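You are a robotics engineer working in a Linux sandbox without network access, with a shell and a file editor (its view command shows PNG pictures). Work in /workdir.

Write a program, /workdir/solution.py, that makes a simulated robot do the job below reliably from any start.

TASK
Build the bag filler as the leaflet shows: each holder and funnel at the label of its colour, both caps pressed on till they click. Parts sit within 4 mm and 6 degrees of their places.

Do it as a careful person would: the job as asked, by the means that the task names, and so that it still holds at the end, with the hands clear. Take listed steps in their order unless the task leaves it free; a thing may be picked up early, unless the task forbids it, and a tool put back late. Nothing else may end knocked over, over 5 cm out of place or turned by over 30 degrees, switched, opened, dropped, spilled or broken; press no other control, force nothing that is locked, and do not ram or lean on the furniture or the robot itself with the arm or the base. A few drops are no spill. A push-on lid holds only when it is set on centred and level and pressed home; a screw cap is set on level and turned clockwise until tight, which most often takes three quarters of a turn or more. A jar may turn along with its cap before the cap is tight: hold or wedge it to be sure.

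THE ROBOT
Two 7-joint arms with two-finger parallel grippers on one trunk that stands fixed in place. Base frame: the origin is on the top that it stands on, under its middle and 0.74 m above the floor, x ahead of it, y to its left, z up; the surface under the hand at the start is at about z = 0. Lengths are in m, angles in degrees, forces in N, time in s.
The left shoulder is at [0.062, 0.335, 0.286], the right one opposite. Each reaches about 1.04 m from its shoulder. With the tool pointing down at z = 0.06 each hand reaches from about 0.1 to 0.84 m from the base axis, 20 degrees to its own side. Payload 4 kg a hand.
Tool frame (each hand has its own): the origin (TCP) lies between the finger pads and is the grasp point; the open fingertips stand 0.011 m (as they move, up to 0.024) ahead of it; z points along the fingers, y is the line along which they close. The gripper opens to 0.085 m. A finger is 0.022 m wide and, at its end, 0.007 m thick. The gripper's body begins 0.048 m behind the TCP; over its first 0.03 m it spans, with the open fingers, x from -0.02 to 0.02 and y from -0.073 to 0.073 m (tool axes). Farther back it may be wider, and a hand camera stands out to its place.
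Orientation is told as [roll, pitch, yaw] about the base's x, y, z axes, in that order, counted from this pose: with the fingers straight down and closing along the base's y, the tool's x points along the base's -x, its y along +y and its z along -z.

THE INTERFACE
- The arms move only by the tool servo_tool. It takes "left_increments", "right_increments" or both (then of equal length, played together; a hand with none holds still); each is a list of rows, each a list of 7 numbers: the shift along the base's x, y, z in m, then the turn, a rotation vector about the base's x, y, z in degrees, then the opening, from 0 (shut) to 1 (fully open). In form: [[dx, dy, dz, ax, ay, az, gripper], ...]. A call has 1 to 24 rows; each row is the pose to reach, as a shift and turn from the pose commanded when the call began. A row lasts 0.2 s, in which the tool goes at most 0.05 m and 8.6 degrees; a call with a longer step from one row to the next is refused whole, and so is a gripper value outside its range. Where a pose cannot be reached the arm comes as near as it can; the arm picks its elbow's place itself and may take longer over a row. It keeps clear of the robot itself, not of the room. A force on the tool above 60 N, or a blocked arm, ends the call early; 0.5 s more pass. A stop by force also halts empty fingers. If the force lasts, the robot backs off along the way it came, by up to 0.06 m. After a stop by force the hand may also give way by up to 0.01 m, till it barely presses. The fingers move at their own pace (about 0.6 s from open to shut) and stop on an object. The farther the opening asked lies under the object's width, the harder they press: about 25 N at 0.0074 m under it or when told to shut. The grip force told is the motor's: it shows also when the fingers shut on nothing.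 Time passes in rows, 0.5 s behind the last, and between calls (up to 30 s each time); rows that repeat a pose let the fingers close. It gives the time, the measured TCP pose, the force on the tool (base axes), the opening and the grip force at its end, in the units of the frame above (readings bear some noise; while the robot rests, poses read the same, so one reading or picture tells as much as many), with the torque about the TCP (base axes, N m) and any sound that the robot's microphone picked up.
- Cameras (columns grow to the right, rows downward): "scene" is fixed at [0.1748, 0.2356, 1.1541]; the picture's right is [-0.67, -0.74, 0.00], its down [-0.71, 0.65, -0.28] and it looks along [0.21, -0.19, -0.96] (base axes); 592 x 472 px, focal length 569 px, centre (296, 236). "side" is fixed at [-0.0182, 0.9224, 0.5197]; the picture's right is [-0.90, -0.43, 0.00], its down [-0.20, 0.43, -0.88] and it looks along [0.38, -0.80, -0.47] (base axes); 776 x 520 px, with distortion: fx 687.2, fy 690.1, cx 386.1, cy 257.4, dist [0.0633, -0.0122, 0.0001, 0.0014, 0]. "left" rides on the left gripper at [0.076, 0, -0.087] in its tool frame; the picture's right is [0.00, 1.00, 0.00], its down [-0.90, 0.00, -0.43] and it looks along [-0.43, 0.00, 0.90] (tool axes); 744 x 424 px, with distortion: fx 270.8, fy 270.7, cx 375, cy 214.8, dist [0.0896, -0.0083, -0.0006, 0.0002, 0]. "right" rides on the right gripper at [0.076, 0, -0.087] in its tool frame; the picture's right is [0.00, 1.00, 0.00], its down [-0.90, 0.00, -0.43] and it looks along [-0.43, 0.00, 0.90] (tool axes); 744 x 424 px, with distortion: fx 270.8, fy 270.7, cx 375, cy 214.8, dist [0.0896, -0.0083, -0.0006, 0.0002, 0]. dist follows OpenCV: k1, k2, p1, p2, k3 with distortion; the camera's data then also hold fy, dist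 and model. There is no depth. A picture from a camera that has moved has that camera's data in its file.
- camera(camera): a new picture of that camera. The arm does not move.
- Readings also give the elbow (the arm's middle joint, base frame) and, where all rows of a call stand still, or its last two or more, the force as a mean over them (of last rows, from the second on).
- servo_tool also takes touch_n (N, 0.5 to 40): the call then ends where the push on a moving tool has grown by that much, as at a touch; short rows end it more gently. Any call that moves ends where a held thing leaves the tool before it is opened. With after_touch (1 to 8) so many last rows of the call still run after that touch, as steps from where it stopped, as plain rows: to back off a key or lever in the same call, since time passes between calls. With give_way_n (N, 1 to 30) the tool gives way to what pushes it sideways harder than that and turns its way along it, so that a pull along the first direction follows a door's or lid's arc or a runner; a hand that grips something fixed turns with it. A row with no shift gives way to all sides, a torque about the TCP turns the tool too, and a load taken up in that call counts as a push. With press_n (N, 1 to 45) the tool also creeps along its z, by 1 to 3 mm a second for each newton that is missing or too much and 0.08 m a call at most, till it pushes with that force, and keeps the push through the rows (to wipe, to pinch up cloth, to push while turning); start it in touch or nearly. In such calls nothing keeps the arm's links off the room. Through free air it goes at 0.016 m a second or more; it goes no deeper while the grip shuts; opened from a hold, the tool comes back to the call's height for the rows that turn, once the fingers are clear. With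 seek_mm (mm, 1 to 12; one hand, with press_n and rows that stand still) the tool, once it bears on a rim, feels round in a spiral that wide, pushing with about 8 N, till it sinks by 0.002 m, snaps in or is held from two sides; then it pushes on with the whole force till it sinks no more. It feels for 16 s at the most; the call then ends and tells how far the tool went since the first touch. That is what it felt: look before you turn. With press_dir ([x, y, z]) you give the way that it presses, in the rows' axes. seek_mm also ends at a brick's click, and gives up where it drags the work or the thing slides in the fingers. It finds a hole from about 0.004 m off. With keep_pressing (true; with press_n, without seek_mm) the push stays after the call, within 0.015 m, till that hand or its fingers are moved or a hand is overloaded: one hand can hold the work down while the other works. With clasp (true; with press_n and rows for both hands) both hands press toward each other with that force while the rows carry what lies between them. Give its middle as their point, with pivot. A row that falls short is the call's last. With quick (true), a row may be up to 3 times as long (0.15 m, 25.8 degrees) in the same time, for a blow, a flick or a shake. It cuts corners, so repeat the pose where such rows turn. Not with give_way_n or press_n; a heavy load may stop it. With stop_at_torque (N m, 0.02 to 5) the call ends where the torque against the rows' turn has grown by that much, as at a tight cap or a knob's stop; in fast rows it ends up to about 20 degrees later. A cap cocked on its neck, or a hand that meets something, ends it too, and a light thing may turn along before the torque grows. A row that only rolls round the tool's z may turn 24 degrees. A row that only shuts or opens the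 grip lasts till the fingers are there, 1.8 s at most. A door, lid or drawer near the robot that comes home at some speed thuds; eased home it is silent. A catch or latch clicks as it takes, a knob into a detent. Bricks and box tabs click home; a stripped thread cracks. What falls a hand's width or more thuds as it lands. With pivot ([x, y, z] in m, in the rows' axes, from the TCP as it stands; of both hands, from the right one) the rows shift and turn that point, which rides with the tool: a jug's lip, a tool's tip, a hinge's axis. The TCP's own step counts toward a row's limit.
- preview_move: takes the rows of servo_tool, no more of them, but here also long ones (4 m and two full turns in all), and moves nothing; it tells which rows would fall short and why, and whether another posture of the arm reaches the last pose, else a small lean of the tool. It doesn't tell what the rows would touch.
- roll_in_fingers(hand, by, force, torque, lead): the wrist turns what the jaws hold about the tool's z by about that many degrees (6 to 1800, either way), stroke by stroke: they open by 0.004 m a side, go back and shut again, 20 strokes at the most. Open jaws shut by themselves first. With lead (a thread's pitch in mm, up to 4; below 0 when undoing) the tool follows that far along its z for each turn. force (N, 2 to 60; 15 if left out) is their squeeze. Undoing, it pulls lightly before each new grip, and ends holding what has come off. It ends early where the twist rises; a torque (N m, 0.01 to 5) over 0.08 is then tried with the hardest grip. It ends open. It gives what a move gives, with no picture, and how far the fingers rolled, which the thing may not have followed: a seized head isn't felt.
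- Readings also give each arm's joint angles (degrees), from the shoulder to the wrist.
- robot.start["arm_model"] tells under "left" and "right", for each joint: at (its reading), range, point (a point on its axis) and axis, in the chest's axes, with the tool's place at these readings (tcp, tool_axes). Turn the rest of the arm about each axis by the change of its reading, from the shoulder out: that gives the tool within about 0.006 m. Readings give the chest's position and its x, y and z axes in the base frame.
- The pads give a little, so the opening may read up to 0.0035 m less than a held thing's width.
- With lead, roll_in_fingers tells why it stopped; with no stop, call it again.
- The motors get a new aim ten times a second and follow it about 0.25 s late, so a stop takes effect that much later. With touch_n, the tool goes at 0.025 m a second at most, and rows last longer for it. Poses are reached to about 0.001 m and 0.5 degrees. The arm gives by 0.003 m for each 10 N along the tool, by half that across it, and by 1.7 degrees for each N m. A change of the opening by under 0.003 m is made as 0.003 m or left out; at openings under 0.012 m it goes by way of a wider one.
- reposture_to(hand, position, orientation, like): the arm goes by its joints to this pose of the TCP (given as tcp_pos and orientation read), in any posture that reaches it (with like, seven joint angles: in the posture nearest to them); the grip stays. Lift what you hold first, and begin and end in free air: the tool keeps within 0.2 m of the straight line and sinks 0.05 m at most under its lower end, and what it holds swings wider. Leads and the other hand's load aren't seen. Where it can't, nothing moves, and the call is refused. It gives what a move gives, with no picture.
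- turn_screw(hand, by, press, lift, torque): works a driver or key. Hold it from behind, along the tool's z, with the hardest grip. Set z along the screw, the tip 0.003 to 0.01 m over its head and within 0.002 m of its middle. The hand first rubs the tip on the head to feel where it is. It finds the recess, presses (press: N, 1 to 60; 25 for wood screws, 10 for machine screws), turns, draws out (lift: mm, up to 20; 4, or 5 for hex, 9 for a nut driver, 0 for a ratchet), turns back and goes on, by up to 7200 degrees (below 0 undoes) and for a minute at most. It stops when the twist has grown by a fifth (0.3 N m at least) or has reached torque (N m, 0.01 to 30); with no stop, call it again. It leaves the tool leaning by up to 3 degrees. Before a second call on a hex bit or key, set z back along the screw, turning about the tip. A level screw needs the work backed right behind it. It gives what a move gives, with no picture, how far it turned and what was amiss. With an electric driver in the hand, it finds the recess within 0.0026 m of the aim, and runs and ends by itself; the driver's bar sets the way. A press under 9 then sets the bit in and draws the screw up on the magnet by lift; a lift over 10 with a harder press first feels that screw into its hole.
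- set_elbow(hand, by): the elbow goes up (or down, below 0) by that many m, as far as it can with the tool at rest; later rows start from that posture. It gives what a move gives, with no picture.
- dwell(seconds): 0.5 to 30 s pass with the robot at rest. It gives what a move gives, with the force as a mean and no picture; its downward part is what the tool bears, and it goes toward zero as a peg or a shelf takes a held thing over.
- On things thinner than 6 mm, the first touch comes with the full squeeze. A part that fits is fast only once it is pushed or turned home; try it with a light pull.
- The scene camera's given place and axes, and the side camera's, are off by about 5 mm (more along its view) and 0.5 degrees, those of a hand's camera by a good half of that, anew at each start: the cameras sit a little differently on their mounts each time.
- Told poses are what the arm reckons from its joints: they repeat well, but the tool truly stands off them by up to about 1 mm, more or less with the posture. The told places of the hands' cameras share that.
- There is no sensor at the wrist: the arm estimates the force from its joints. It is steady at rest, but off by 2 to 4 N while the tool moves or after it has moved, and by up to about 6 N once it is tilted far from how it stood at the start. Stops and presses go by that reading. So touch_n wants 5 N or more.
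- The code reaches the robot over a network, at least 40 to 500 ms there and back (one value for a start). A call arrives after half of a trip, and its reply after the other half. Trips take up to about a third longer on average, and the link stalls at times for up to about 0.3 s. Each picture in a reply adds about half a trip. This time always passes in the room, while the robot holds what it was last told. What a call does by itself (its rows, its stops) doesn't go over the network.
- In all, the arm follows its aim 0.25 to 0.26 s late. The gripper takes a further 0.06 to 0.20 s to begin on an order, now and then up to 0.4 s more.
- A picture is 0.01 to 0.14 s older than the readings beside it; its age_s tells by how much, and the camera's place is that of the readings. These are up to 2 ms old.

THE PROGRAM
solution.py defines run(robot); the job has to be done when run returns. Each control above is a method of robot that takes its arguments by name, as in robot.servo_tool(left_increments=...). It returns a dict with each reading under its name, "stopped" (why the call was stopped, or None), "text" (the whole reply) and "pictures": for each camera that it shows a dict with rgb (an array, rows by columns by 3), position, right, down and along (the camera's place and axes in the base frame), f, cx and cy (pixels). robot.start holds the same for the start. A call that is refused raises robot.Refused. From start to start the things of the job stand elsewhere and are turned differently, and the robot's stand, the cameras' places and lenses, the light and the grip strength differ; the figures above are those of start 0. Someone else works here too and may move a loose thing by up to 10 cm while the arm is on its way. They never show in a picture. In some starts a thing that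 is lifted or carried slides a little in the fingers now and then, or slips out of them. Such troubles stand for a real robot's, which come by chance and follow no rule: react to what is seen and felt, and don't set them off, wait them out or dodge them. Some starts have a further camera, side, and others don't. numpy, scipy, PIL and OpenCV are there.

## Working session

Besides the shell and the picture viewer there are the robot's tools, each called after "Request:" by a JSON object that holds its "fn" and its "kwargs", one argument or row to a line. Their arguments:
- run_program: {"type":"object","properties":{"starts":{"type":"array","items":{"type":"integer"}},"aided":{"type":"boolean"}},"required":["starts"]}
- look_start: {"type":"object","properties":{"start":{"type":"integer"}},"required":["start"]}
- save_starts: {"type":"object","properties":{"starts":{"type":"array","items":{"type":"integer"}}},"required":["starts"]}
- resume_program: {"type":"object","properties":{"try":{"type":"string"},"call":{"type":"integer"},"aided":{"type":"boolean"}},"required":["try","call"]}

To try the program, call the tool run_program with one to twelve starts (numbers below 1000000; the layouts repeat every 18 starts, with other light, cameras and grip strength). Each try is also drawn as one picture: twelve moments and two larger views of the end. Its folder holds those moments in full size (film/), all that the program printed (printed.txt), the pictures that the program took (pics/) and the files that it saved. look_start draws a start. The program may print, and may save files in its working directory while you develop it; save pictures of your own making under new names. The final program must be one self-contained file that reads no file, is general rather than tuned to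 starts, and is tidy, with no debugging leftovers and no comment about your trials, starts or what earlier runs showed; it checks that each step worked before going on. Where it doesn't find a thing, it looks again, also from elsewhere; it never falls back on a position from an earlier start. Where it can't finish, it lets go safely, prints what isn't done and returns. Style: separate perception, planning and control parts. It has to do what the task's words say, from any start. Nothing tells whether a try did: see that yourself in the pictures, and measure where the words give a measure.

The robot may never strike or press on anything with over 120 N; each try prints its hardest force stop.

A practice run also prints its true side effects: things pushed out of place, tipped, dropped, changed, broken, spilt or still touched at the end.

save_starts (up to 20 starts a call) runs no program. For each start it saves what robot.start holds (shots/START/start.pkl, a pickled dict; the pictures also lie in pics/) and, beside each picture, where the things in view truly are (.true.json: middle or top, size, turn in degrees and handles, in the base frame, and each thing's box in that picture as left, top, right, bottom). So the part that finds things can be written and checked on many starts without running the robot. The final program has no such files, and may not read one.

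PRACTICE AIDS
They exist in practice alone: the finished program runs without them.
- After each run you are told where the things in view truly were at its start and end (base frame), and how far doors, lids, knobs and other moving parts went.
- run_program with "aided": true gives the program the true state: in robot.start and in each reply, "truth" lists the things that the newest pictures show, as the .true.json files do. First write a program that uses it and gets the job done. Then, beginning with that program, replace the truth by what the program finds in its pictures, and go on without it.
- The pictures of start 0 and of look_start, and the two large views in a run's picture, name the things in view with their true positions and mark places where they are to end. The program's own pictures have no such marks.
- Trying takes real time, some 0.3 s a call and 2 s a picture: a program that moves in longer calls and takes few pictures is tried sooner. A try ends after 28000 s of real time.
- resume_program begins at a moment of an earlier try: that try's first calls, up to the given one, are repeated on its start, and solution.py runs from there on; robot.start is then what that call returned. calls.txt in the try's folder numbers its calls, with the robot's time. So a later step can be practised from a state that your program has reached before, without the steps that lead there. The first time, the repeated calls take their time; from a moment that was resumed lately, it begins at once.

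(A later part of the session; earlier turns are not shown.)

```bash
cd /workdir && cat src/00_head.py src/10_shapes.py src/12_things.py src/20_view.py
```

```text
"""Builds the bag filler: holders, uprights, deck, caps, funnels and stoppers, in the leaflet's order.

The file has five parts: geometry, the models of the things, perception (pictures -> poses),
planning (poses -> grasps and arm paths) and control (the moves, their checks and the job itself).
Lengths are in m, angles in degrees, and a pose is a 4 x 4 matrix in the robot's base frame.
"""
import contextlib
import itertools
from collections import Counter
from dataclasses import dataclass, replace
from functools import cache, cached_property, partial
from operator import attrgetter, itemgetter

import cv2
import numpy as np
from scipy import ndimage
from scipy.linalg import block_diag
from scipy.spatial.transform import Rotation
from scipy.special import softmax

# ======================================================================================================
# Geometry
# ======================================================================================================

X, Y, Z = np.eye(3)


def shift(x=0.0, y=0.0, z=0.0):
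    pose = np.eye(4)
    pose[:3, 3] = x, y, z
    return pose


def turn(axis, degrees):
    pose = np.eye(4)
    pose[:3, :3] = Rotation.from_rotvec(np.asarray(axis, float) * np.radians(degrees)).as_matrix()
    return pose


def frame(x_axis, y_axis, z_axis, origin):
    pose = np.eye(4)
    pose[:3] = np.column_stack([x_axis, y_axis, z_axis, origin])
    return pose


def inverse(pose):
    result = np.eye(4)
    result[:3, :3] = pose[:3, :3].T
    result[:3, 3] = -pose[:3, :3].T @ pose[:3, 3]
    return result


def carry(pose, points):
    """Points given in the pose's frame, in the frame outside."""
    return np.asarray(points) @ pose[:3, :3].T + pose[:3, 3]


def unit(vectors):
    return vectors / np.maximum(np.linalg.norm(vectors, axis=-1, keepdims=True), 1e-12)


def nudged(pose, step):
    """The pose shifted by step[:3] and turned about its own origin by step[3:] (radians, outer axes)."""
    result = pose.copy()
    result[:3, :3] = Rotation.from_rotvec(step[3:]).as_matrix() @ pose[:3, :3]
    result[:3, 3] += step[:3]
    return result


def step_between(start, end):
    """The step for which nudged(start, step) is end."""
    return np.r_[end[:3, 3] - start[:3, 3], Rotation.from_matrix(end[:3, :3] @ start[:3, :3].T).as_rotvec()]


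def angle_between(a, b):
    return np.degrees(np.arccos(np.clip(unit(a) @ unit(b), -1, 1)))


def apart(a, b):
    """How far two poses lie apart, in m and in degrees."""
    step = step_between(a, b)
    return np.linalg.norm(step[:3]), np.degrees(np.linalg.norm(step[3:]))


def are_near(a, b, metres, degrees):
    return bool(np.all(np.less(apart(a, b), (metres, degrees))))


def levelled(pose):
    """The pose with its z upright."""
    return nudged(pose, np.r_[0, 0, 0, unit(np.cross(pose[:3, 2], Z)) * np.radians(angle_between(pose[:3, 2], Z))])


def heading(direction):
    return np.degrees(np.arctan2(direction[1], direction[0]))


def level_direction(degrees):
    return np.array([np.cos(np.radians(degrees)), np.sin(np.radians(degrees)), 0.0])


def square_of_shifts(first, second, reach, step):
    steps = np.arange(-reach, reach + step / 2, step)
    return (steps[:, None, None] * first + steps[:, None] * second).reshape(-1, 3)


def cube_of_shifts(reach, step):
    return np.array(list(itertools.product(np.arange(-reach, reach + step / 2, step), repeat=3)))


@dataclass
class Solid:
    """A box with rounded upright corners; with corners as large as it is wide, a cylinder."""
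    pose: np.ndarray
    half: tuple
    corner: float = 0.0

    def moved(self, pose):
        return Solid(pose @ self.pose, self.half, self.corner)


def box(xs, ys, zs):
    spans = np.array([xs, ys, zs], float)
    return Solid(shift(*spans.mean(1)), tuple(np.ptp(spans, axis=1) / 2))


def cylinder(radius, zs, x=0.0, y=0.0):
    return Solid(shift(x, y, np.mean(zs)), (radius, radius, np.ptp(zs) / 2), radius)


def distance_to(solids, points, reach=0.12):
    """Signed distance from each point to the nearest solid; at most reach."""
    flat = points.reshape(-1, 3)
    nearest = np.full(len(flat), reach)
    low, high = flat.min(0, initial=9) - reach, flat.max(0, initial=-9) + reach
    for solid in solids:
        axes, middle = solid.pose[:3, :3], solid.pose[:3, 3]
        extent = np.abs(axes) @ solid.half
        if (middle + extent < low).any() or (middle - extent > high).any():
            continue
        x, y, z = np.abs(axes.T @ (flat - middle).T) - np.array(solid.half)[:, None]
        x, y = x + solid.corner, y + solid.corner
        side = np.hypot(np.maximum(x, 0), np.maximum(y, 0)) + np.minimum(np.maximum(x, y), 0) - solid.corner
        gap = np.hypot(np.maximum(side, 0), np.maximum(z, 0)) + np.minimum(np.maximum(side, z), 0)
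        np.minimum(nearest, gap, out=nearest)
    return nearest.reshape(points.shape[:-1])


# ======================================================================================================
# Models: shapes
# ======================================================================================================

class Loft:
    """A body through a stack of rounded rectangles, given in mm as height, half length, half width, corner."""

    def __init__(self, rings, x=0.0, y=0.0):
        self.rings, self.middle = np.array(rings, float) / 1000, np.array([x, y, 0]) / 1000

    def depth(self, points):
        """About how far inside the points lie; below zero outside."""
        x, y, z = np.moveaxis(points - self.middle, -1, 0)
        heights = self.rings[:, 0]
        half_x, half_y, corner = (np.interp(z, heights, column) for column in self.rings.T[1:])
        x, y = np.abs(x) - half_x + corner, np.abs(y) - half_y + corner
        side = np.hypot(np.maximum(x, 0), np.maximum(y, 0)) + np.minimum(np.maximum(x, y), 0) - corner
        return np.minimum(-side, np.minimum(z - heights[0], heights[-1] - z))

    def mesh(self):
        """Corner points by ring and by turn, closed at both ends, and the normals of the faces between them."""
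        count = 48 if self.rings[:, 3].any() else 4
        angles = (np.arange(count) + 0.5) * 2 * np.pi / count
        outward = np.column_stack([np.cos(angles), np.sin(angles)])
        rings = np.vstack([self.rings[0] * [1, 0, 0, 0], self.rings, self.rings[-1] * [1, 0, 0, 0]])[:, None]
        flat = np.sign(outward) * (rings[..., 1:3] - rings[..., 3:]) + outward * rings[..., 3:]
        corners = np.dstack([flat, np.broadcast_to(rings[..., 0], flat.shape[:2])]) + self.middle
        turned = np.roll(corners, -1, axis=1)
        return corners, unit(np.cross(turned[1:] - corners[:-1], corners[1:] - turned[:-1]))


def turned_loft(profile, x=0.0, y=0.0):
    """A round body from pairs of height and radius."""
    return Loft([(z, radius, radius, radius) for z, radius in profile], x, y)


def slab(length, width, zs, corner=0.0, x=0.0, y=0.0):
    return Loft([(z, length / 2, width / 2, corner) for z in zs], x, y)


class Shape:
    """Bodies, less their hollows, with printed patches on them; and the edges that a picture may show."""

    def __init__(self, bodies, hollows=(), patches=(), spacing=0.0015):
        self.bodies, self.hollows = bodies, hollows
        self.corners = np.vstack([body.mesh()[0].reshape(-1, 3) for body in bodies])
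        self.low, self.high = self.corners.min(0), self.corners.max(0)
        self.middle = (self.low + self.high) / 2
        edges = [self._edges(loft) for loft in (*bodies, *hollows)] + [self._outline(patch) for patch in patches]
        starts, ends, first, second, printed = map(np.concatenate, zip(*edges))
        counts = np.ceil(np.linalg.norm(ends - starts, axis=1) / spacing - 1e-6).astype(int)
        counts[((first * second).sum(1) > 0.9999) & ~printed] = 0
        which = np.repeat(np.arange(len(counts)), counts)
        shares = (np.arange(len(which)) - (np.cumsum(counts) - counts)[which] + 0.5) / counts[which]
        self.points = starts[which] + shares[:, None] * (ends - starts)[which]
        self.tangents, self.faces = unit(ends - starts)[which], np.stack([first[which], second[which]])
        self.printed, self.creased = printed[which], (self.faces[0] * self.faces[1]).sum(1) < 0.6
        scattered = np.random.default_rng(0).uniform(self.low, self.high, (2000, 3))
        self.core = scattered[self.depth(scattered) > 0.001][:40]

    def _edges(self, loft):
        corners, normals = loft.mesh()
        if loft in self.hollows:
            mouths = self.depth(corners[[0, -1], 0] + [-0.0004 * Z, 0.0004 * Z]) < 0
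            normals[[0, -1]] *= np.where(mouths, -1, 1)[:, None, None]
            normals = -normals
        around = corners[1:-1], np.roll(corners, -1, axis=1)[1:-1], normals[:-1], normals[1:]
        upward = corners[:-1], corners[1:], np.roll(normals, 1, axis=1), normals
        columns = [np.vstack([a.reshape(-1, 3), b.reshape(-1, 3)]) for a, b in zip(around, upward)]
        return *columns, np.zeros(len(columns[0]), bool)

    @staticmethod
    def _outline(patch):
        ring = patch.mesh()[0][1]
        up = np.tile(Z, (len(ring), 1))
        return ring, np.roll(ring, -1, axis=0), up, up, np.ones(len(ring), bool)

    def depth(self, points):
        inside = np.max([body.depth(points) for body in self.bodies], axis=0)
        for hollow in self.hollows:
            inside = np.minimum(inside, -hollow.depth(points))
        return inside

    def resting(self, tipped):
        """The pose in which the shape, turned so, lies on the plane z = 0 with its middle over the origin."""
        x, y, _ = carry(tipped, self.middle)
        return shift(-x, -y, -carry(tipped, self.corners)[:, 2].min()) @ tipped

    def hides(self, eye, points, margin=0.00015, steps=40):
        """Which of the points the shape hides from the eye; all in the shape's own frame."""
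        rays = eye - points
        bounds = (np.array([self.low, self.high])[:, None] - points) / np.where(rays == 0, 1e-9, rays)
        enter, leave = np.maximum(bounds.min(0).max(1), 0), np.minimum(bounds.max(0).min(1), 1)
        hidden = enter < leave
        shares = np.linspace(enter[hidden], leave[hidden], steps + 1)[1:, :, None]
        hidden[hidden] = (self.depth(points[hidden] + shares * rays[hidden]) > margin).any(0)
        return hidden

    def edges_from(self, eye):
        """The edge points that face the eye, as indices, and which of them are rims with a gap behind."""
        facing = ((eye - self.points) * self.faces).sum(2) > 0
        rim = facing[0] != facing[1]
        chosen = np.flatnonzero(rim | (facing[0] & (self.creased | self.printed)))
        return chosen, rim[chosen] | self.printed[chosen]


# ======================================================================================================
# Models: the things of the job (sizes in mm, each about the middle of its underside)
# ======================================================================================================

COLOURS = ("red", "yellow", "green")
STATIONS, ENDS = (-80, 0, 80), (-138, 138)
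BOARD_TOP = 0.008


@dataclass(eq=False)
class Kind:
    """A kind of thing. It looks the same again after period degrees about its own axis, where 0 means round.
    Tips are the ways it can rest, upright first; seen_at are heights at which it then shows its material.
    Flips are the turns about its y axis after which it has much the same outline; its mouth, a patch of
    points over its open end, tells them apart."""
    name: str
    shape: Shape
    period: int
    tips: tuple = (np.eye(4),)
    seen_at: tuple = ()
    flips: tuple = ()
    mouth: np.ndarray = None

    @property
    def may_lean(self):
        return self.shape.high[2] < 0.06


LABELS = [slab(66, 22, (26, 26), x=x, y=-36) for x in STATIONS]
BASE = Kind("base", Shape(
    [slab(320, 104, (2, 26), 5)],
    [slab(53.5, 37.5, (18, 26), x=x) for x in STATIONS] + [slab(12.7, 40.8, (2, 26), x=x) for x in ENDS],
    LABELS, spacing=0.002), 360)
HOLDER = Kind("holder", Shape(
    [Loft([(0, 23.7, 15.8, 1.3), (2, 25.7, 17.85, 3.3), (51.4, 25.7, 17.85, 3.3), (52, 25.1, 17.25, 2.7)])],
    [slab(46.4, 30.7, (3, 52), 2.8)]),
    180, (np.eye(4), turn(X, 90), turn(Y, 90), turn(X, 180)), (0.035, 0.02), (90, 180, 270),
    square_of_shifts(1.5 * X, Y, 0.0154, 0.0022) + 0.052 * Z)
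UPRIGHT = Kind("upright", Shape(
    [Loft([(0, 4.6, 18.6, 0), (1.5, 5.85, 19.8, 0), (20, 5.85, 19.8, 0), (20, 5.85, 28.6, 0), (117.8, 5.85, 28.6, 0)]),
     turned_loft([(117.8, 4.85), (137.5, 4.85), (140, 3.5)])]),
    180, (np.eye(4), turn(Y, 90), turn(X, 90)), (0.08, 0.015))
DECK = Kind("deck", Shape(
    [slab(308, 58, (0, 10), 6)],
    [turned_loft([(0, 18.7), (10, 18.7)], x) for x in STATIONS] + [turned_loft([(0, 5.6), (10, 5.6)], x) for x in ENDS],
    spacing=0.002), 180)
CAP = Kind("cap", Shape(
    [turned_loft([(0, 11.3), (16.7, 11.3), (18, 9.2), (19, 5.8)])], [turned_loft([(0, 5.2), (13, 5.2)])],
    spacing=0.001), 0, (np.eye(4), turn(Y, 88), turn(Y, 180)), (0.016, 0.034), (180,),
    square_of_shifts(X, Y, 0.006, 0.001))
FUNNEL = Kind("funnel", Shape(
    [turned_loft([(0, 14), (30.5, 14), (36, 18), (43.9, 18), (43.9, 23), (65.7, 29), (83.6, 29)])],
    [turned_loft([(0, 10.8), (44, 10.8), (47, 12.4), (47, 19.6), (66, 25.8), (83.6, 26.4)])]),
    0, (np.eye(4), turn(Y, 77), turn(Y, 180)), (0.07, 0.03))
STOPPER = Kind("stopper", Shape(
    [turned_loft([(0, 7.4), (4, 10.2), (16, 10.2), (16, 15.5), (18, 15.5), (23.5, 4), (58, 4), (58, 7), (60, 8.9),
                  (77, 8.9), (78, 8)])], spacing=0.001),
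    0, (np.eye(4), turn(Y, 96.5), turn(Y, 180)), (0.078, 0.025, 0.012))
FUNNEL_BOARD = Kind("funnel board", Shape(
    [slab(270, 320, (0, 8))] + [turned_loft([(8, 15), (20, 15)], x, -12) for x in (-88, 0, 88)]
    + [turned_loft([(8, 9.5), (25, 9.5)], x, 95) for x in (-88, 0, 88)],
    [turned_loft([(8, 11), (20, 11)], x, -12) for x in (-88, 0, 88)], spacing=0.003), 360)
FRAME_BOARD = Kind("frame board", Shape(
    [slab(270, 320, (0, 8))] + [slab(6, 36, (8, 22), x=x + side, y=70) for x in (-95, -20) for side in (-9.5, 9.5)]
    + [slab(72, 8, (8, 16), x=85, y=y) for y in (-115, 115)], spacing=0.003), 360)
BOARDS = FUNNEL_BOARD, FRAME_BOARD
LEAFLET = Kind("leaflet", Shape([slab(420, 324, (0, 4))], spacing=0.004), 360, (turn(X, 54),))

# ======================================================================================================
# Perception: pictures
# ======================================================================================================

DIRECTIONS = 8
MATERIALS = (*COLOURS, "brown", "black", "white")
PALM_SPHERES = [(0.006, y, -0.0635, 0.013) for y in (-0.024, -0.012, 0, 0.012, 0.024)]


class Calibration:
    """The errors in what one arm tells: of its camera's place (a step) and of its joints' zeros (radians)."""

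    def __init__(self, hand):
        self.arm, self.errors = Kinematics(hand), np.zeros(13)

    def drift(self, posture):
        """The small move that takes a told pose of the hand to the true one."""
        return self.arm.tool(posture + np.degrees(self.errors[6:])) @ inverse(self.arm.tool(posture))


class View:
    """A picture of a hand's camera, taken in that posture and with that opening."""

    def __init__(self, picture, calibration, posture, opening):
        self.rgb = np.asarray(picture["rgb"], np.uint8)
        axes = Rotation.from_matrix(np.column_stack([picture[name] for name in ("right", "down", "along")]))
        self.told, self.calibration, self.posture = frame(*axes.as_matrix().T, picture["position"]), calibration, posture
        self.focal = np.array([picture["f"], picture.get("fy", picture["f"])])
        self.centre = np.array([picture["cx"], picture["cy"]])
        self.lens = picture.get("dist", np.zeros(5))
        spheres = gripper_spheres(opening)
        self.gripper = np.vstack([spheres[spheres[:, 2] > -0.088], PALM_SPHERES])
        self.tool = self.pose = None
        self.correct()

    def correct(self):
        """Works out the true poses of the tool and the camera."""
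        mount = self.calibration.drift(self.posture) @ self.told
        self.tool, self.pose = mount @ inverse(CAMERA_MOUNT), mount @ nudged(np.eye(4), self.calibration.errors[:6])

    @property
    def eye(self):
        return self.pose[:3, 3]

    def shades(self):
        """Logarithms of the colours over the colour of the table, so that light and cast count little."""
        pixels = self.rgb[::4, ::4][self.open_pixels[::4, ::4] > 0] + np.float32(5)
        tints = np.ptp(np.log(pixels), axis=1)
        pixels = pixels[(tints < np.quantile(tints, 0.3) + 0.05)]
        white = np.median(pixels[pixels.sum(1) >= np.median(pixels.sum(1))], axis=0)
        return np.log(self.rgb / white + 0.04)

    @cached_property
    def layers(self):
        """Maps, from 0 to 255, of the edges in each direction and of each material."""
        shades = self.shades()
        edges = edge_maps(shades)
        maps = [*edges, *material_maps(shades, edges.max(0))]
        return (255 * np.array(maps) * self.open_pixels).astype(np.uint8)

    def project(self, points):
        """Pixel places (column, row) of points; far off the picture for those that the camera cannot face."""
        x, y, depth = np.moveaxis(carry(inverse(self.pose), points), -1, 0)
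        ahead = depth > 0.55 * np.hypot(x, y)
        depth = np.where(ahead, depth, 1.0)
        x, y = np.where(ahead, x / depth, -2.0), np.where(ahead, y / depth, -2.0)
        k1, k2, p1, p2, k3 = self.lens
        square = x * x + y * y
        radial = 1 + square * (k1 + square * (k2 + square * k3))
        return np.stack([x * radial + 2 * p1 * x * y + p2 * (square + 2 * x * x),
                         y * radial + p1 * (square + 2 * y * y) + 2 * p2 * x * y], -1) * self.focal + self.centre

    def framed(self, pixels, border=4):
        return ((pixels > border) & (pixels < np.array(self.rgb.shape[1::-1]) - 1 - border)).all(-1)

    def past_gripper(self, points, margin=0.002):
        """Which points the hand's own fingers leave in sight."""
        rays, middles = points.reshape(-1, 3) - self.eye, carry(self.tool, self.gripper[:, :3]) - self.eye
        lengths = np.linalg.norm(rays, axis=1, keepdims=True)
        along = rays / lengths @ middles.T
        depth = (self.gripper[:, 3] + margin) ** 2 - (middles ** 2).sum(1) + along ** 2
        hidden = (depth > 0) & (along - np.sqrt(np.maximum(depth, 0)) < lengths)
        return ~hidden.any(1).reshape(points.shape[:-1])

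    @cached_property
    def open_pixels(self):
        """A mask of the pixels that look past the gripper."""
        rows, columns = self.rgb.shape[:2]
        pixels = np.stack(np.meshgrid(np.arange(1.5, columns, 4), np.arange(1.5, rows, 4)), -1)
        rays = cv2.undistortPoints(((pixels - self.centre) / self.focal).reshape(-1, 1, 2), np.eye(3), self.lens)
        far = carry(self.pose, np.insert(rays[:, 0], 2, 1.0, axis=1)).reshape(*pixels.shape[:2], 3)
        mask = cv2.resize(self.past_gripper(far).astype(np.uint8), (columns, rows), interpolation=cv2.INTER_NEAREST)
        return cv2.erode(mask, np.ones((5, 5)), borderValue=0)

    def lookup(self, image, points):
        """The image's values where the points show, and whether they show at all."""
        pixels = self.project(points)
        return sample(image, pixels), sample(self.open_pixels, pixels) > 0

    def material_at(self, material, points):
        values, shown = self.lookup(self.layers[DIRECTIONS + MATERIALS.index(material)], points)
        return values / 255, shown


def ramp(values, zero, one):
    return np.clip((values - zero) / (one - zero), 0, 1)


def material_maps(shades, edges):
    """How much each pixel looks like each of the materials."""
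    red, green, blue = cv2.split(cv2.GaussianBlur(shades, (0, 0), 0.8))
    warm, sallow, light = red - green, green - blue, np.maximum(red, green)
    grey = ramp(np.hypot(warm, 0.6 * sallow), 0.15, 0.07)
    ruddy = warm - 0.7 * sallow
    reds, yellows = ramp(ruddy, 0.23, 0.38), ramp(sallow - warm, 0.3, 0.55) * ramp(warm, 0, 0.12)
    browns = np.maximum(ramp(light, -0.45, -0.8) * ramp(warm, 0.18, 0.28), ramp(ruddy, 0.06, 0.12) * ramp(warm, 0.1, 0.16))
    browns *= (1 - reds) * (1 - yellows)
    whites = grey * ramp(light, -0.9, -0.55) * ramp(cv2.GaussianBlur(edges, (0, 0), 3), 0.03, 0.25)
    return reds, yellows, ramp(warm, -0.06, -0.2) * ramp(sallow, 0.05, 0.2), browns, grey * ramp(light, -0.6, -1), whites


def edge_maps(shades):
    """For each direction across an edge, how clearly such an edge runs at or next to each pixel."""
    smooth = cv2.GaussianBlur(np.logaddexp(shades, np.float32(-2)), (0, 0), 0.9)
    across, down = (cv2.Sobel(smooth, -1, dx, 1 - dx, scale=1 / 8) for dx in (1, 0))
    total, even, skew = (cv2.GaussianBlur(cv2.transform(product, np.ones((1, 3))), (0, 0), 0.9) for product in (
        across ** 2 + down ** 2, across ** 2 - down ** 2, 2 * across * down))
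    strength = np.sqrt(np.hypot(even, skew))
    ridge = np.maximum(strength - cv2.GaussianBlur(strength, (0, 0), 2.5), 0) ** 2
    clear = ridge / (ridge + 0.012 ** 2)
    angles = 2 * np.pi * np.arange(DIRECTIONS, dtype=np.float32) / DIRECTIONS
    aligned = [np.maximum(even * np.cos(angle) + skew * np.sin(angle), 0) / (total + 1e-9) for angle in angles]
    return np.array([cv2.GaussianBlur(cv2.dilate(clear * share ** 2, np.ones((3, 3))), (0, 0), 1) for share in aligned])


def direction_of(normals):
    """Which of the edge maps holds edges with these normals (column, row)."""
    return np.round(np.arctan2(normals[..., 1], normals[..., 0]) / np.pi * DIRECTIONS).astype(int) % DIRECTIONS


def sample(image, pixels):
    """The image's values at pixel places of any shape; zero outside."""
    flat = pixels.reshape(-1, 2).astype(np.float32)
    padded = np.resize(flat, (len(flat) // 512 + 1, 512, 2))
    values = cv2.remap(image, padded, None, cv2.INTER_LINEAR).reshape(-1, *image.shape[2:])
    return values[:len(flat)].reshape(pixels.shape[:-1] + image.shape[2:])


def ground_grid(xs, ys, z=0.0):
    return np.stack(np.broadcast_arrays(xs[:, None], ys[None], z), -1)


def find_wall(views, outward, span):
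    """How far out the table meets a wall: a long straight step from light to dark. None if none shows."""
    offsets, along = np.arange(*span, 0.003), np.arange(-0.9, 0.9, 0.01)
    points = offsets[:, None, None] * outward + along[:, None] * np.cross(Z, outward)
    support = np.zeros((len(offsets) - 9, len(along)), bool)
    for view in views:
        shades, shown = view.lookup(view.shades(), points)
        runs = np.lib.stride_tricks.sliding_window_view(np.where(shown, shades.mean(-1), np.nan), 10, axis=0)
        step = runs[..., :4].min(-1) - runs[..., 6:].max(-1)
        support |= (step > 0.1) & (np.ptp(runs[..., :4], axis=-1) < step) & (np.ptp(shades[:-9], axis=-1) < 0.3)
    lengths = ndimage.uniform_filter1d(support.sum(1) * 0.01, 3)
    return offsets[np.argmax(lengths)] + 0.0135 if lengths.max() > 0.1 else None
```

```bash
cd /workdir && cat src/24_fit.py src/30_room.py src/32_scene.py
```

```text
# ======================================================================================================
# Perception: fitting shapes to the edges in pictures
# ======================================================================================================

PIXEL_SLIPS = np.array([slip for slip in itertools.product(np.arange(-1.5, 2, 0.5), repeat=2) if np.hypot(*slip) < 1.6])


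@dataclass(eq=False)
class Thing:
    """A thing and its pose. It is examined once it was seen from near, and doubted while it needs another look.
    Riders are things that move with it; their poses are given in its frame."""
    kind: Kind
    pose: np.ndarray
    colour: str = ""
    examined: bool = False
    doubted: bool = False
    riders: tuple = ()

    @property
    def shape(self):
        return self.kind.shape

    @property
    def middle(self):
        return carry(self.pose, self.shape.middle)

    @property
    def parts(self):
        return [self, *(rider.at(self.pose @ rider.pose) for rider in self.riders)]

    def at(self, pose):
        return Thing(self.kind, pose, self.colour, riders=self.riders)

    def turned(self, about):
        """The thing turned about its middle, by a rotation vector in degrees."""
        centring = shift(*self.shape.middle)
        return self.at(nudged(self.pose @ centring, np.r_[0, 0, 0, np.radians(about)]) @ inverse(centring))

    def flipped(self):
        return [self.turned(degrees * self.pose[:3, 1]) for degrees in self.kind.flips]

    def hides(self, eye, points):
        inward = inverse(self.pose)
        return self.shape.hides(carry(inward, eye), carry(inward, points))


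class Sighting:
    """The edges of one thing that one picture should show."""

    def __init__(self, view, thing, others=(), gap=3.0):
        self.view, self.thing = view, thing
        shape = thing.shape
        chosen, rim = shape.edges_from(carry(inverse(thing.pose), view.eye))
        self.points, self.tangents, self.rim = shape.points[chosen], shape.tangents[chosen], rim
        pixels, normals = self.in_picture()
        cells = np.column_stack([pixels // gap, np.abs(normals[:, 0]) > 0.7, rim]) @ [4, 4096, 2, 1]
        keep = np.unique(cells, return_index=True)[1]
        keep = keep[view.framed(pixels[keep])]
        places = carry(thing.pose, self.points[keep])
        shown = view.past_gripper(places)
        for blocker in (thing, *others):
            shown[shown] = ~blocker.hides(view.eye, places[shown])
        self._keep(keep[shown])

    def _keep(self, which):
        self.points, self.tangents, self.rim = self.points[which], self.tangents[which], self.rim[which]

    def __len__(self):
        return len(self.points)

    def in_picture(self):
        """Where the edge points show, and the directions across the edges there."""
        pixels, ahead = self.view.project(carry(self.thing.pose, [self.points, self.points + 0.0002 * self.tangents]))
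        return pixels, unit(ahead - pixels)[:, ::-1] * [1, -1]

    def crossings(self, reach):
        """Along a line across each edge: where the picture has edges (pixels), their clearness and their contrast."""
        pixels, normals = self.in_picture()
        offsets = np.arange(-reach - 2, reach + 2.1, 0.5)
        lines = pixels[:, None] + offsets[:, None] * normals[:, None]
        beside = normals[:, None, ::-1] * [1, -1]
        colours = sample(self.view.rgb, np.stack([lines - 1.2 * beside, lines, lines + 1.2 * beside])).mean(0)
        slopes = np.linalg.norm(colours[:, 3:] - colours[:, :-3], axis=2)
        before, here, after = slopes[:, :-2], slopes[:, 1:-1], slopes[:, 2:]
        offsets = offsets[1:-4] + 0.75 + 0.25 * (after - before) / np.maximum(2 * here - before - after, 1e-6)
        contrast = np.where((here > before) & (here >= after), here / (colours.mean(2)[:, 2:-3] + 30), 0)
        return np.clip(offsets, -reach - 1, reach + 1), contrast ** 2 / (contrast ** 2 + 0.07 ** 2), contrast

    def match(self, reach):
        """How far across each edge the picture's own edge lies, in pixels, and how clear it is, from 0 to 1."""
        offsets, clearness, contrast = self.crossings(reach)
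        best = np.arange(len(self)), (clearness * contrast ** 0.3 / (1 + 2 * (offsets / reach) ** 2)).argmax(1)
        return offsets[best], clearness[best]

    def equations(self, reach):
        """Misses in pixels, their weights, and how a shift of each edge point in the room would change them."""
        misses, clearness = self.match(reach)
        places, normals = carry(self.thing.pose, self.points), self.in_picture()[1]
        moved = self.view.project(places + 0.0001 * np.vstack([np.zeros(3), np.eye(3)])[:, None])
        slopes = ((moved[1:] - moved[0]) * normals).sum(2).T / 0.0001
        weights = clearness * np.where(self.rim, 1, 0.4) / (1 + (misses / (0.3 * reach)) ** 2) ** 2
        return misses, weights, slopes, places

    def agreement(self):
        """For each edge point, how well the picture bears it out, from 0 to 1. As a whole it may be a little off."""
        offsets, clearness, _ = self.crossings(2.5)
        spread = max(0.65, 0.00035 * self.view.focal[0] / np.linalg.norm(self.thing.middle - self.view.eye))
        best = np.arange(len(self))[:, None], np.argsort(-clearness, axis=1)[:, :2]
        misses = offsets[best] - (PIXEL_SLIPS @ self.in_picture()[1].T)[..., None]
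        fits = (clearness[best] * np.exp(-0.5 * (misses / spread) ** 2)).max(2)
        return fits[np.argmax(fits.sum(1))]


def stiffness(spreads, axes=np.eye(3)):
    """How firmly a pose is believed, from its spreads along (m) and about (degrees) the axes."""
    both = np.kron(np.eye(2), axes)
    return both @ np.diag(np.r_[spreads[:3], np.radians(spreads[3:])] ** -2.0) @ both.T


LOOSE = stiffness((0.02, 0.02, 0.004, 8, 8, 20))
FLAT = stiffness((0.02, 0.02, 0.0003, 0.1, 0.1, 20))
ROUGHLY_FLAT = stiffness((0.02, 0.02, 0.004, 0.5, 0.5, 3))
ARM_BELIEF = block_diag(stiffness((0.003, 0.003, 0.005, 0.3, 0.3, 0.3)), np.radians(0.1) ** -2 * np.eye(7))
VIEW_BELIEF = stiffness((0.0003, 0.0003, 0.0003, 0.06, 0.06, 0.06))
WIDE = (9, 7, 5, 4, 3, 2, 2)


def moments(slopes, places, pivot):
    """From the effects of shifting points, the effects of shifting them all and of turning them about a pivot."""
    return np.hstack([slopes, np.cross(places - pivot, slopes)])


def fit(thing, views, belief=LOOSE, others=(), reaches=(6, 4, 3, 2, 2), expected=None):
    """Moves the thing till its edges lie on those in the views; belief ties it to the expected pose."""
    expected = thing.pose if expected is None else expected
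    for reach in reaches:
        offset = step_between(nudged(expected, np.zeros(6)), thing.pose)
        offset[:3] = thing.middle - carry(expected, thing.shape.middle)
        matrix, vector = belief.copy(), -belief @ offset
        if not thing.kind.period:
            matrix[3:, 3:] += 1e7 * np.outer(thing.pose[:3, 2], thing.pose[:3, 2])
        for sighting in sightings(thing, views, others):
            misses, weights, slopes, places = sighting.equations(reach)
            rows = moments(slopes, places, thing.middle)
            weighted = rows.T * weights * min(1, 60 / len(sighting)) ** 0.5
            matrix, vector = matrix + weighted @ rows, vector + weighted @ misses
        centring = shift(*thing.shape.middle)
        thing.pose = nudged(thing.pose @ centring, np.linalg.solve(matrix, vector)) @ inverse(centring)
    return thing


def sightings(thing, views, others=(), gap=3.0, least=8):
    """What each view should show of the thing and of each of its riders, where that is enough to go by."""
    parts = thing.parts
    blockers = [other for other in (*others, *parts) if other.kind not in BOARDS]
    found = [Sighting(view, part, [other for other in blockers if other is not part], gap)
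             for view in views for part in parts]
    return [sighting for sighting in found if len(sighting) >= least]


@dataclass
class Room:
    """The table between its back wall and its side wall, the shelf over it and the robot's own post."""
    back: float
    side: float

    @cached_property
    def post(self):
        return [box((-0.11, 0.075), (-0.055, 0.055), (0, 0.135)),
                Solid(shift(-0.085, 0, 0.44) @ turn(Y, -12.4), (0.03, 0.03, 0.33), 0.03)]

    @property
    def solids(self):
        far = (-1, 1.5)
        return [box(far, far, (-0.1, 0)), box((self.back - 0.372, 1), far, (0.657, 0.69)),
                box((self.back - 0.008, 1), far, (0, 1)), box(far, (-1, self.side + 0.008), (0, 1)), *self.post]

    @staticmethod
    def unseen(height):
        """The space in which things of that height may stand."""
        return [box((0.05, 0.75), (-0.7, 0.95), (0, BOARD_TOP + height))]

    @property
    def unseen_leaflet(self):
        """The space in which the leaflet may lean."""
        return [Solid(shift(self.back - 0.11, 0.12, 0.133) @ turn(Y, 36) @ shift(0.05), (0.055, 0.38, 0.165))]

    def has_table_at(self, points):
        """Which points lie on or over free table."""
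        x, y, z = np.moveaxis(points, -1, 0)
        free = (x > 0) & (x < self.back - 0.008) & (y > self.side + 0.008) & (y < self.side + 1.49) & (z >= 0)
        return free & (np.hypot(x - 0.06, np.abs(y) - 0.33) > 0.05) & ((x > 0.08) | (np.abs(y) > 0.06))


def read_room(views):
    """The room as the views show it; a wall that doesn't show is taken to be as near as it can be."""
    return Room(find_wall(views, X, (0.56, 0.9)) or 0.62, -(find_wall(views, -Y, (0.42, 0.95)) or 0.49))


# ======================================================================================================
# Perception: the state of the job
# ======================================================================================================

RESTING = stiffness((0.01, 0.01, 0.0002, 0.3, 0.3, 10))
STANDING = stiffness((0.005, 0.005, 0.0002, 0.1, 0.1, 2))
SET_DOWN = stiffness((0.003, 0.003, 0.001, 2, 2, 3))
DOUBTFUL = 0.27
SEATED_METRES, SEATED_DEGREES = 0.003, 4.0


@dataclass(eq=False)
class Slot:
    """A place in the filler: its pose on the base, how far its part goes in and, for a stopper, its funnel's slot.
    A part that has to be pressed home is let go that much short of its place."""
    name: str
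    kind: Kind
    colour: str
    pose: np.ndarray
    depth: float
    host: "Slot" = None
    short: float = 0.0

    def takes(self, thing):
        return (thing.kind, thing.colour) == (self.kind, self.colour)


def leaflet_steps(colours):
    """The slots, step by step as the leaflet fills them, for labels of these colours."""
    stations = [(x / 1000, colour) for x, colour in zip(STATIONS, colours)]
    ends = [(x / 1000, name) for x, name in zip(ENDS, ("first", "second"))]
    holders = [Slot(f"{colour} holder", HOLDER, colour, shift(x, 0, 0.018), 0.008) for x, colour in stations]
    uprights = [Slot(f"{name} upright", UPRIGHT, "brown", shift(x, 0, 0.006), 0.02) for x, name in ends]
    deck = Slot("deck", DECK, "", shift(z=0.124), 0.022)
    caps = [Slot(f"{name} cap", CAP, "black", shift(x, 0, 0.134), 0.007, short=0.005) for x, name in ends]
    funnels = [Slot(f"{colour} funnel", FUNNEL, colour, shift(x, 0, 0.09), 0.044) for x, colour in stations]
    stoppers = [Slot(f"stopper of the {funnel.name}", STOPPER, "white", funnel.pose @ shift(z=0.031), 0.016, funnel)
                for funnel in funnels]
    return [holders, uprights, [deck], caps, funnels, stoppers]


def spins(kind):
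    """The turns about its own axis that leave a thing looking the same."""
    return np.array([turn(Z, degrees) for degrees in range(0, 360, kind.period or 15)])


def misfit(thing, pose):
    """How far the thing is from a pose, in m and in degrees, whatever its spin."""
    local = inverse(pose) @ thing.pose
    period = thing.kind.period
    spin = abs((heading(local[:, 0]) + period / 2) % period - period / 2) if period else 0
    return np.linalg.norm(thing.middle - carry(pose, thing.shape.middle)), max(angle_between(local[:3, 2], Z), spin)


def rested(thing):
    """The thing set level, and down on the table or a board, where it nearly is so."""
    lean = angle_between(thing.pose[:3, 2], Z)
    if lean < 4 and np.ptp(thing.shape.corners[:, :2] @ thing.pose[2, :2]) < 0.005:
        thing.pose = thing.turned(lean * unit(np.cross(thing.pose[:3, 2], Z))).pose
    lowest = carry(thing.pose, thing.shape.corners)[:, 2].min()
    drop = min(lowest, lowest - BOARD_TOP, key=abs)
    if abs(drop) < 0.003:
        thing.pose = shift(z=-drop) @ thing.pose
    return thing


def followed(thing, views, belief, others, reach=0.006):
    """The thing as the views show it near its pose, and how well they bear it out."""
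    shifted = thing.at(scan(thing, views, square_of_shifts(X, Y, reach, 0.001))[1])
    guesses = [fit(guess, views, belief, others, (4, 3, 2, 2), thing.pose) for guess in (thing.at(thing.pose), shifted)]
    seen = likeliest(guesses, views, others)
    return support(seen, views, others, known=True), seen


def seen_in_hand(thing, view, downs):
    """The held thing as the view shows it: as it was gripped, else slid along one of the downs, else turned too."""
    axes, pads = view.tool[:3, :3], shift(*view.tool[:3, 3])
    across = axes[:, 1]

    def slid(direction, distance):
        along = unit(direction - across * (direction @ across))
        belief = stiffness((0.00007, 0.001, 0.002, 0.2, 0.2, 0.2), np.column_stack([np.cross(across, along), across, along]))
        return fit(thing.at(shift(*distance * along) @ thing.pose), [view], belief, reaches=(3, 2, 2))

    shifts = square_of_shifts(axes[:, 0], axes[:, 2], 0.018, 0.001)
    turned = sorted((scan(thing.at(pads @ turn(across, pitch) @ inverse(pads) @ thing.pose), [view], shifts)
                     for pitch in range(-40, 41, 4)), key=itemgetter(0))[-3:]
    rivals = {0.0: [slid(np.cross(across, thing.middle - view.eye), distance) for distance in (-0.001, 0, 0.001)],
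              0.05: [slid(down, distance) for down in downs for distance in np.arange(0.003, 0.02, 0.002)],
              0.22: [fit(thing.at(pose), [view], stiffness((0.005, 0.001, 0.003, 0.4, 4, 0.4), axes)) for _, pose in turned]}
    best = {doubt: likeliest(guesses, [view]) for doubt, guesses in rivals.items()}
    return best[max(best, key=lambda doubt: max(support(best[doubt], [view]) - doubt, DOUBTFUL))]


class Scene:
    """Where everything is, as far as the pictures have shown it."""

    def __init__(self, room, base, views):
        self.room, self.base = room, base
        self.steps = leaflet_steps(label_colours(base, views)[1])
        self.slots = [slot for step in self.steps for slot in step]
        self.fixtures = [*find_boards(views, [base]), find_leaflet(views, room)]
        self.loose, self.seated, self.alarms = [], {}, Counter()

    @property
    def things(self):
        return [self.base, *self.fixtures, *self.loose, *self.seated.values()]

    @property
    def filler(self):
        """The base and the parts seated on it, as one thing."""
        return replace(self.base, riders=tuple(Thing(slot.kind, slot.pose, slot.colour) for slot in self.seated))

    def others(self, thing):
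        return [other for other in self.things if other is not thing]

    def part_in(self, slot):
        return Thing(slot.kind, self.base.pose @ slot.pose, slot.colour)

    def move_base(self, pose):
        for part in self.seated.values():
            part.pose = pose @ inverse(self.base.pose) @ part.pose
        self.base.pose = pose

    def open_slots(self):
        """The empty slots of the first step that has any."""
        return next(filter(None, ([slot for slot in step if slot not in self.seated] for step in self.steps)), [])

    def next_parts(self):
        """Pairs of a loose thing and an open slot that takes it."""
        return [(thing, slot) for slot in self.open_slots() for thing in self.loose if slot.takes(thing)]

    def forget_next_parts(self):
        self.loose = [thing for thing in self.loose if not any(slot.takes(thing) for slot in self.open_slots())]

    def missing(self):
        """How many parts of each kind and colour are neither in their slots nor known elsewhere."""
        wanted = Counter((slot.kind, slot.colour) for slot in self.slots if slot not in self.seated)
        return wanted - Counter((thing.kind, thing.colour) for thing in self.loose)

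    def is_gone(self, thing, views):
        """Whether the views show the thing's place well, and not the thing."""
        views, others = nearest_views(views, thing.middle, 4), self.others(thing)
        if edge_evidence(thing, views, others)[1] < 25 or support(thing, views, others) > DOUBTFUL:
            return False
        return followed(thing, views, RESTING, others, 0.003)[0] < LIKELY

    def shows(self, thing, view, belief, least=LIKELY, hiding=()):
        """The thing as the view shows it near its pose; None if it isn't there, or seems another way round."""
        others = [*self.others(thing), *hiding]
        score, seen = followed(thing, [view], belief, others)
        return seen if score > least and (thing.examined or right_way_round(seen, [view], belief, others) is seen) else None

    def still_has(self, thing, view, reach, least=LIKELY):
        """Whether the view shows the loose thing that near its pose. It then takes the new pose."""
        seen = self.shows(thing, view, RESTING, least)
        if seen is None or misfit(seen, thing.pose)[0] > reach:
            return False
        thing.pose = seen.pose
        return True

    def goal(self, slot):
        """The slot's part where it is to be let go."""
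        return Thing(slot.kind, shift(z=slot.short) @ self.base.pose @ slot.pose, slot.colour)

    def locate(self, slot, view, held):
        """The slot's goal, going by the view of the whole filler or of the slot's host; None if neither shows."""
        score, filler = followed(self.filler, [view], STANDING, [*self.fixtures, *self.loose, held])
        if score > LIKELY:
            self.move_base(filler.pose)
        host = slot.host and self.shows(self.seated[slot.host], view, STANDING, hiding=[held])
        if host:
            return self.goal(slot).at(levelled(host.pose @ inverse(slot.host.pose) @ slot.pose))
        return self.goal(slot) if score > LIKELY else None

    def is_in(self, thing, slot):
        metres, degrees = misfit(thing, self.part_in(slot).pose)
        return slot.takes(thing) and metres < SEATED_METRES + slot.short and degrees < SEATED_DEGREES * (2 if slot.short else 1)

    def sits_in(self, thing, slot, view):
        """Whether the view shows the thing, which was just set there, in the slot."""
        seen = self.shows(thing, view, SET_DOWN)
        thing.pose = (seen or thing).pose
        return seen is not None and self.is_in(thing, slot)

    def seat(self, thing, slot):
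        self.loose.remove(thing)
        self.seated[slot] = replace(self.part_in(slot), examined=thing.examined)

    def awaits_review(self):
        """Whether a step is complete whose parts have not all been examined in their slots."""
        return any(all(slot in self.seated for slot in step) and not all(self.seated[slot].examined for slot in step)
                   for step in self.steps)

    def seen_about(self, part, views):
        """The part as the views show it at about its pose, however it leans."""
        views, others = nearest_views(views, part.middle, 6), self.others(part)
        guesses = [fit(guess, views, others=others, reaches=WIDE) for guess in (part.at(part.pose), leaned(part, views[:4]))]
        return likeliest([fit(part.at(part.pose), views, SET_DOWN, others, (3, 2, 2)), *guesses], views, others)

    def review(self, views):
        """Takes back, as loose and in doubt, each newly seated part that the views don't show right in its slot."""
        self.move_base(fit(self.base.at(self.base.pose), views, STANDING, self.others(self.base)).pose)
        for slot, part in list(self.seated.items()):
            seen, part.examined = part if part.examined else self.seen_about(part, views), True
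            if seen is not part and not self.is_in(seen, slot):
                del self.seated[slot]
                self.loose.append(replace(seen, doubted=True))

    def refit(self, views):
        """Sets the poses right after a calibration, and seeks again the parts that were missing or in doubt."""
        self.loose = [thing for thing in self.loose if not thing.doubted]
        for thing in self.loose:
            rested(fit(thing, nearest_views(views, thing.middle, 6), others=self.things))
        self.fixtures = [*find_boards(views, [self.base, *self.loose]), fit(self.fixtures[-1], views, FLAT)]
        self.revise(views, anyhow=False)

    def revise(self, views, anyhow=True):
        """Forgets the parts that the views show to be gone, and looks in them for all that are missing."""
        if self.base.doubted or self.is_gone(self.base, views):
            base = find_base(views)
            self.base.doubted = base is None
            self.move_base((base or self.base).pose)
        self.loose = [thing for thing in self.loose if not self.is_gone(thing, views)]
        self.seated = {slot: part for slot, part in self.seated.items() if not self.is_gone(part, views)}
        for part in self.seated.values():
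            part.doubted = False
        for slot in self.open_slots() if anyhow else []:
            if self.missing()[slot.kind, slot.colour]:
                self.find_at(slot, views)
        missing = self.missing()
        for kind, colour in sorted(missing, key=lambda part: (DECK, UPRIGHT, FUNNEL, HOLDER, CAP, STOPPER).index(part[0])):
            found = [find_deck(views, self.things, self.room, anyhow)] if kind is DECK else \
                find_loose(kind, colour, missing[kind, colour], views, self.things, self.room, anyhow)
            self.loose += [rested(thing) for thing in found if thing]

    def find_at(self, slot, views):
        """Looks for a missing part that has fallen into its slot, or nearly so."""
        goal = self.goal(slot)
        views = nearest_views(views, goal.middle, 6)
        if views and not any(accounts_for(thing, goal.middle) for thing in self.loose):
            thing = self.seen_about(goal, views)
            if support(thing, views, self.things) > LIKELY:
                self.loose.append(replace(thing, doubted=True))

    def notice(self, view, but=None):
        """Doubts the parts that the view doesn't show in their places, each twice at most; whether there are any."""
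        gone = [thing for thing in (*self.loose, *self.seated.values()) if thing is not but and self.alarms[thing] < 2
                and np.linalg.norm(thing.middle - view.eye) < 0.36 and self.is_gone(thing, [view])]
        self.alarms.update(gone)
        for thing in gone:
            thing.doubted = True
        return bool(gone)

    def identify(self, thing, views):
        """Works out anew, from close views, how a loose thing rests. It is forgotten if they don't show it."""
        others, seen = self.others(thing), thing
        if views:
            guesses = [fit(thing.at(thing.pose), views, others=others, reaches=WIDE)]
            if thing.colour:
                guesses += resting_near(thing.kind, thing.colour, thing.middle, views, others, 0.012)
                if max(support(guess, views, others) for guess in guesses) < SURE:
                    guesses += tumbled_near(thing.kind, thing.colour, thing.middle, views, others)
            seen = right_way_round(likeliest(guesses, views, others), views, LOOSE, others)
        thing.pose, thing.examined, thing.doubted = rested(seen).pose, True, False
        if support(seen, views, others) < LIKELY or not self.room.has_table_at(seen.middle):
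            self.loose.remove(thing)
```

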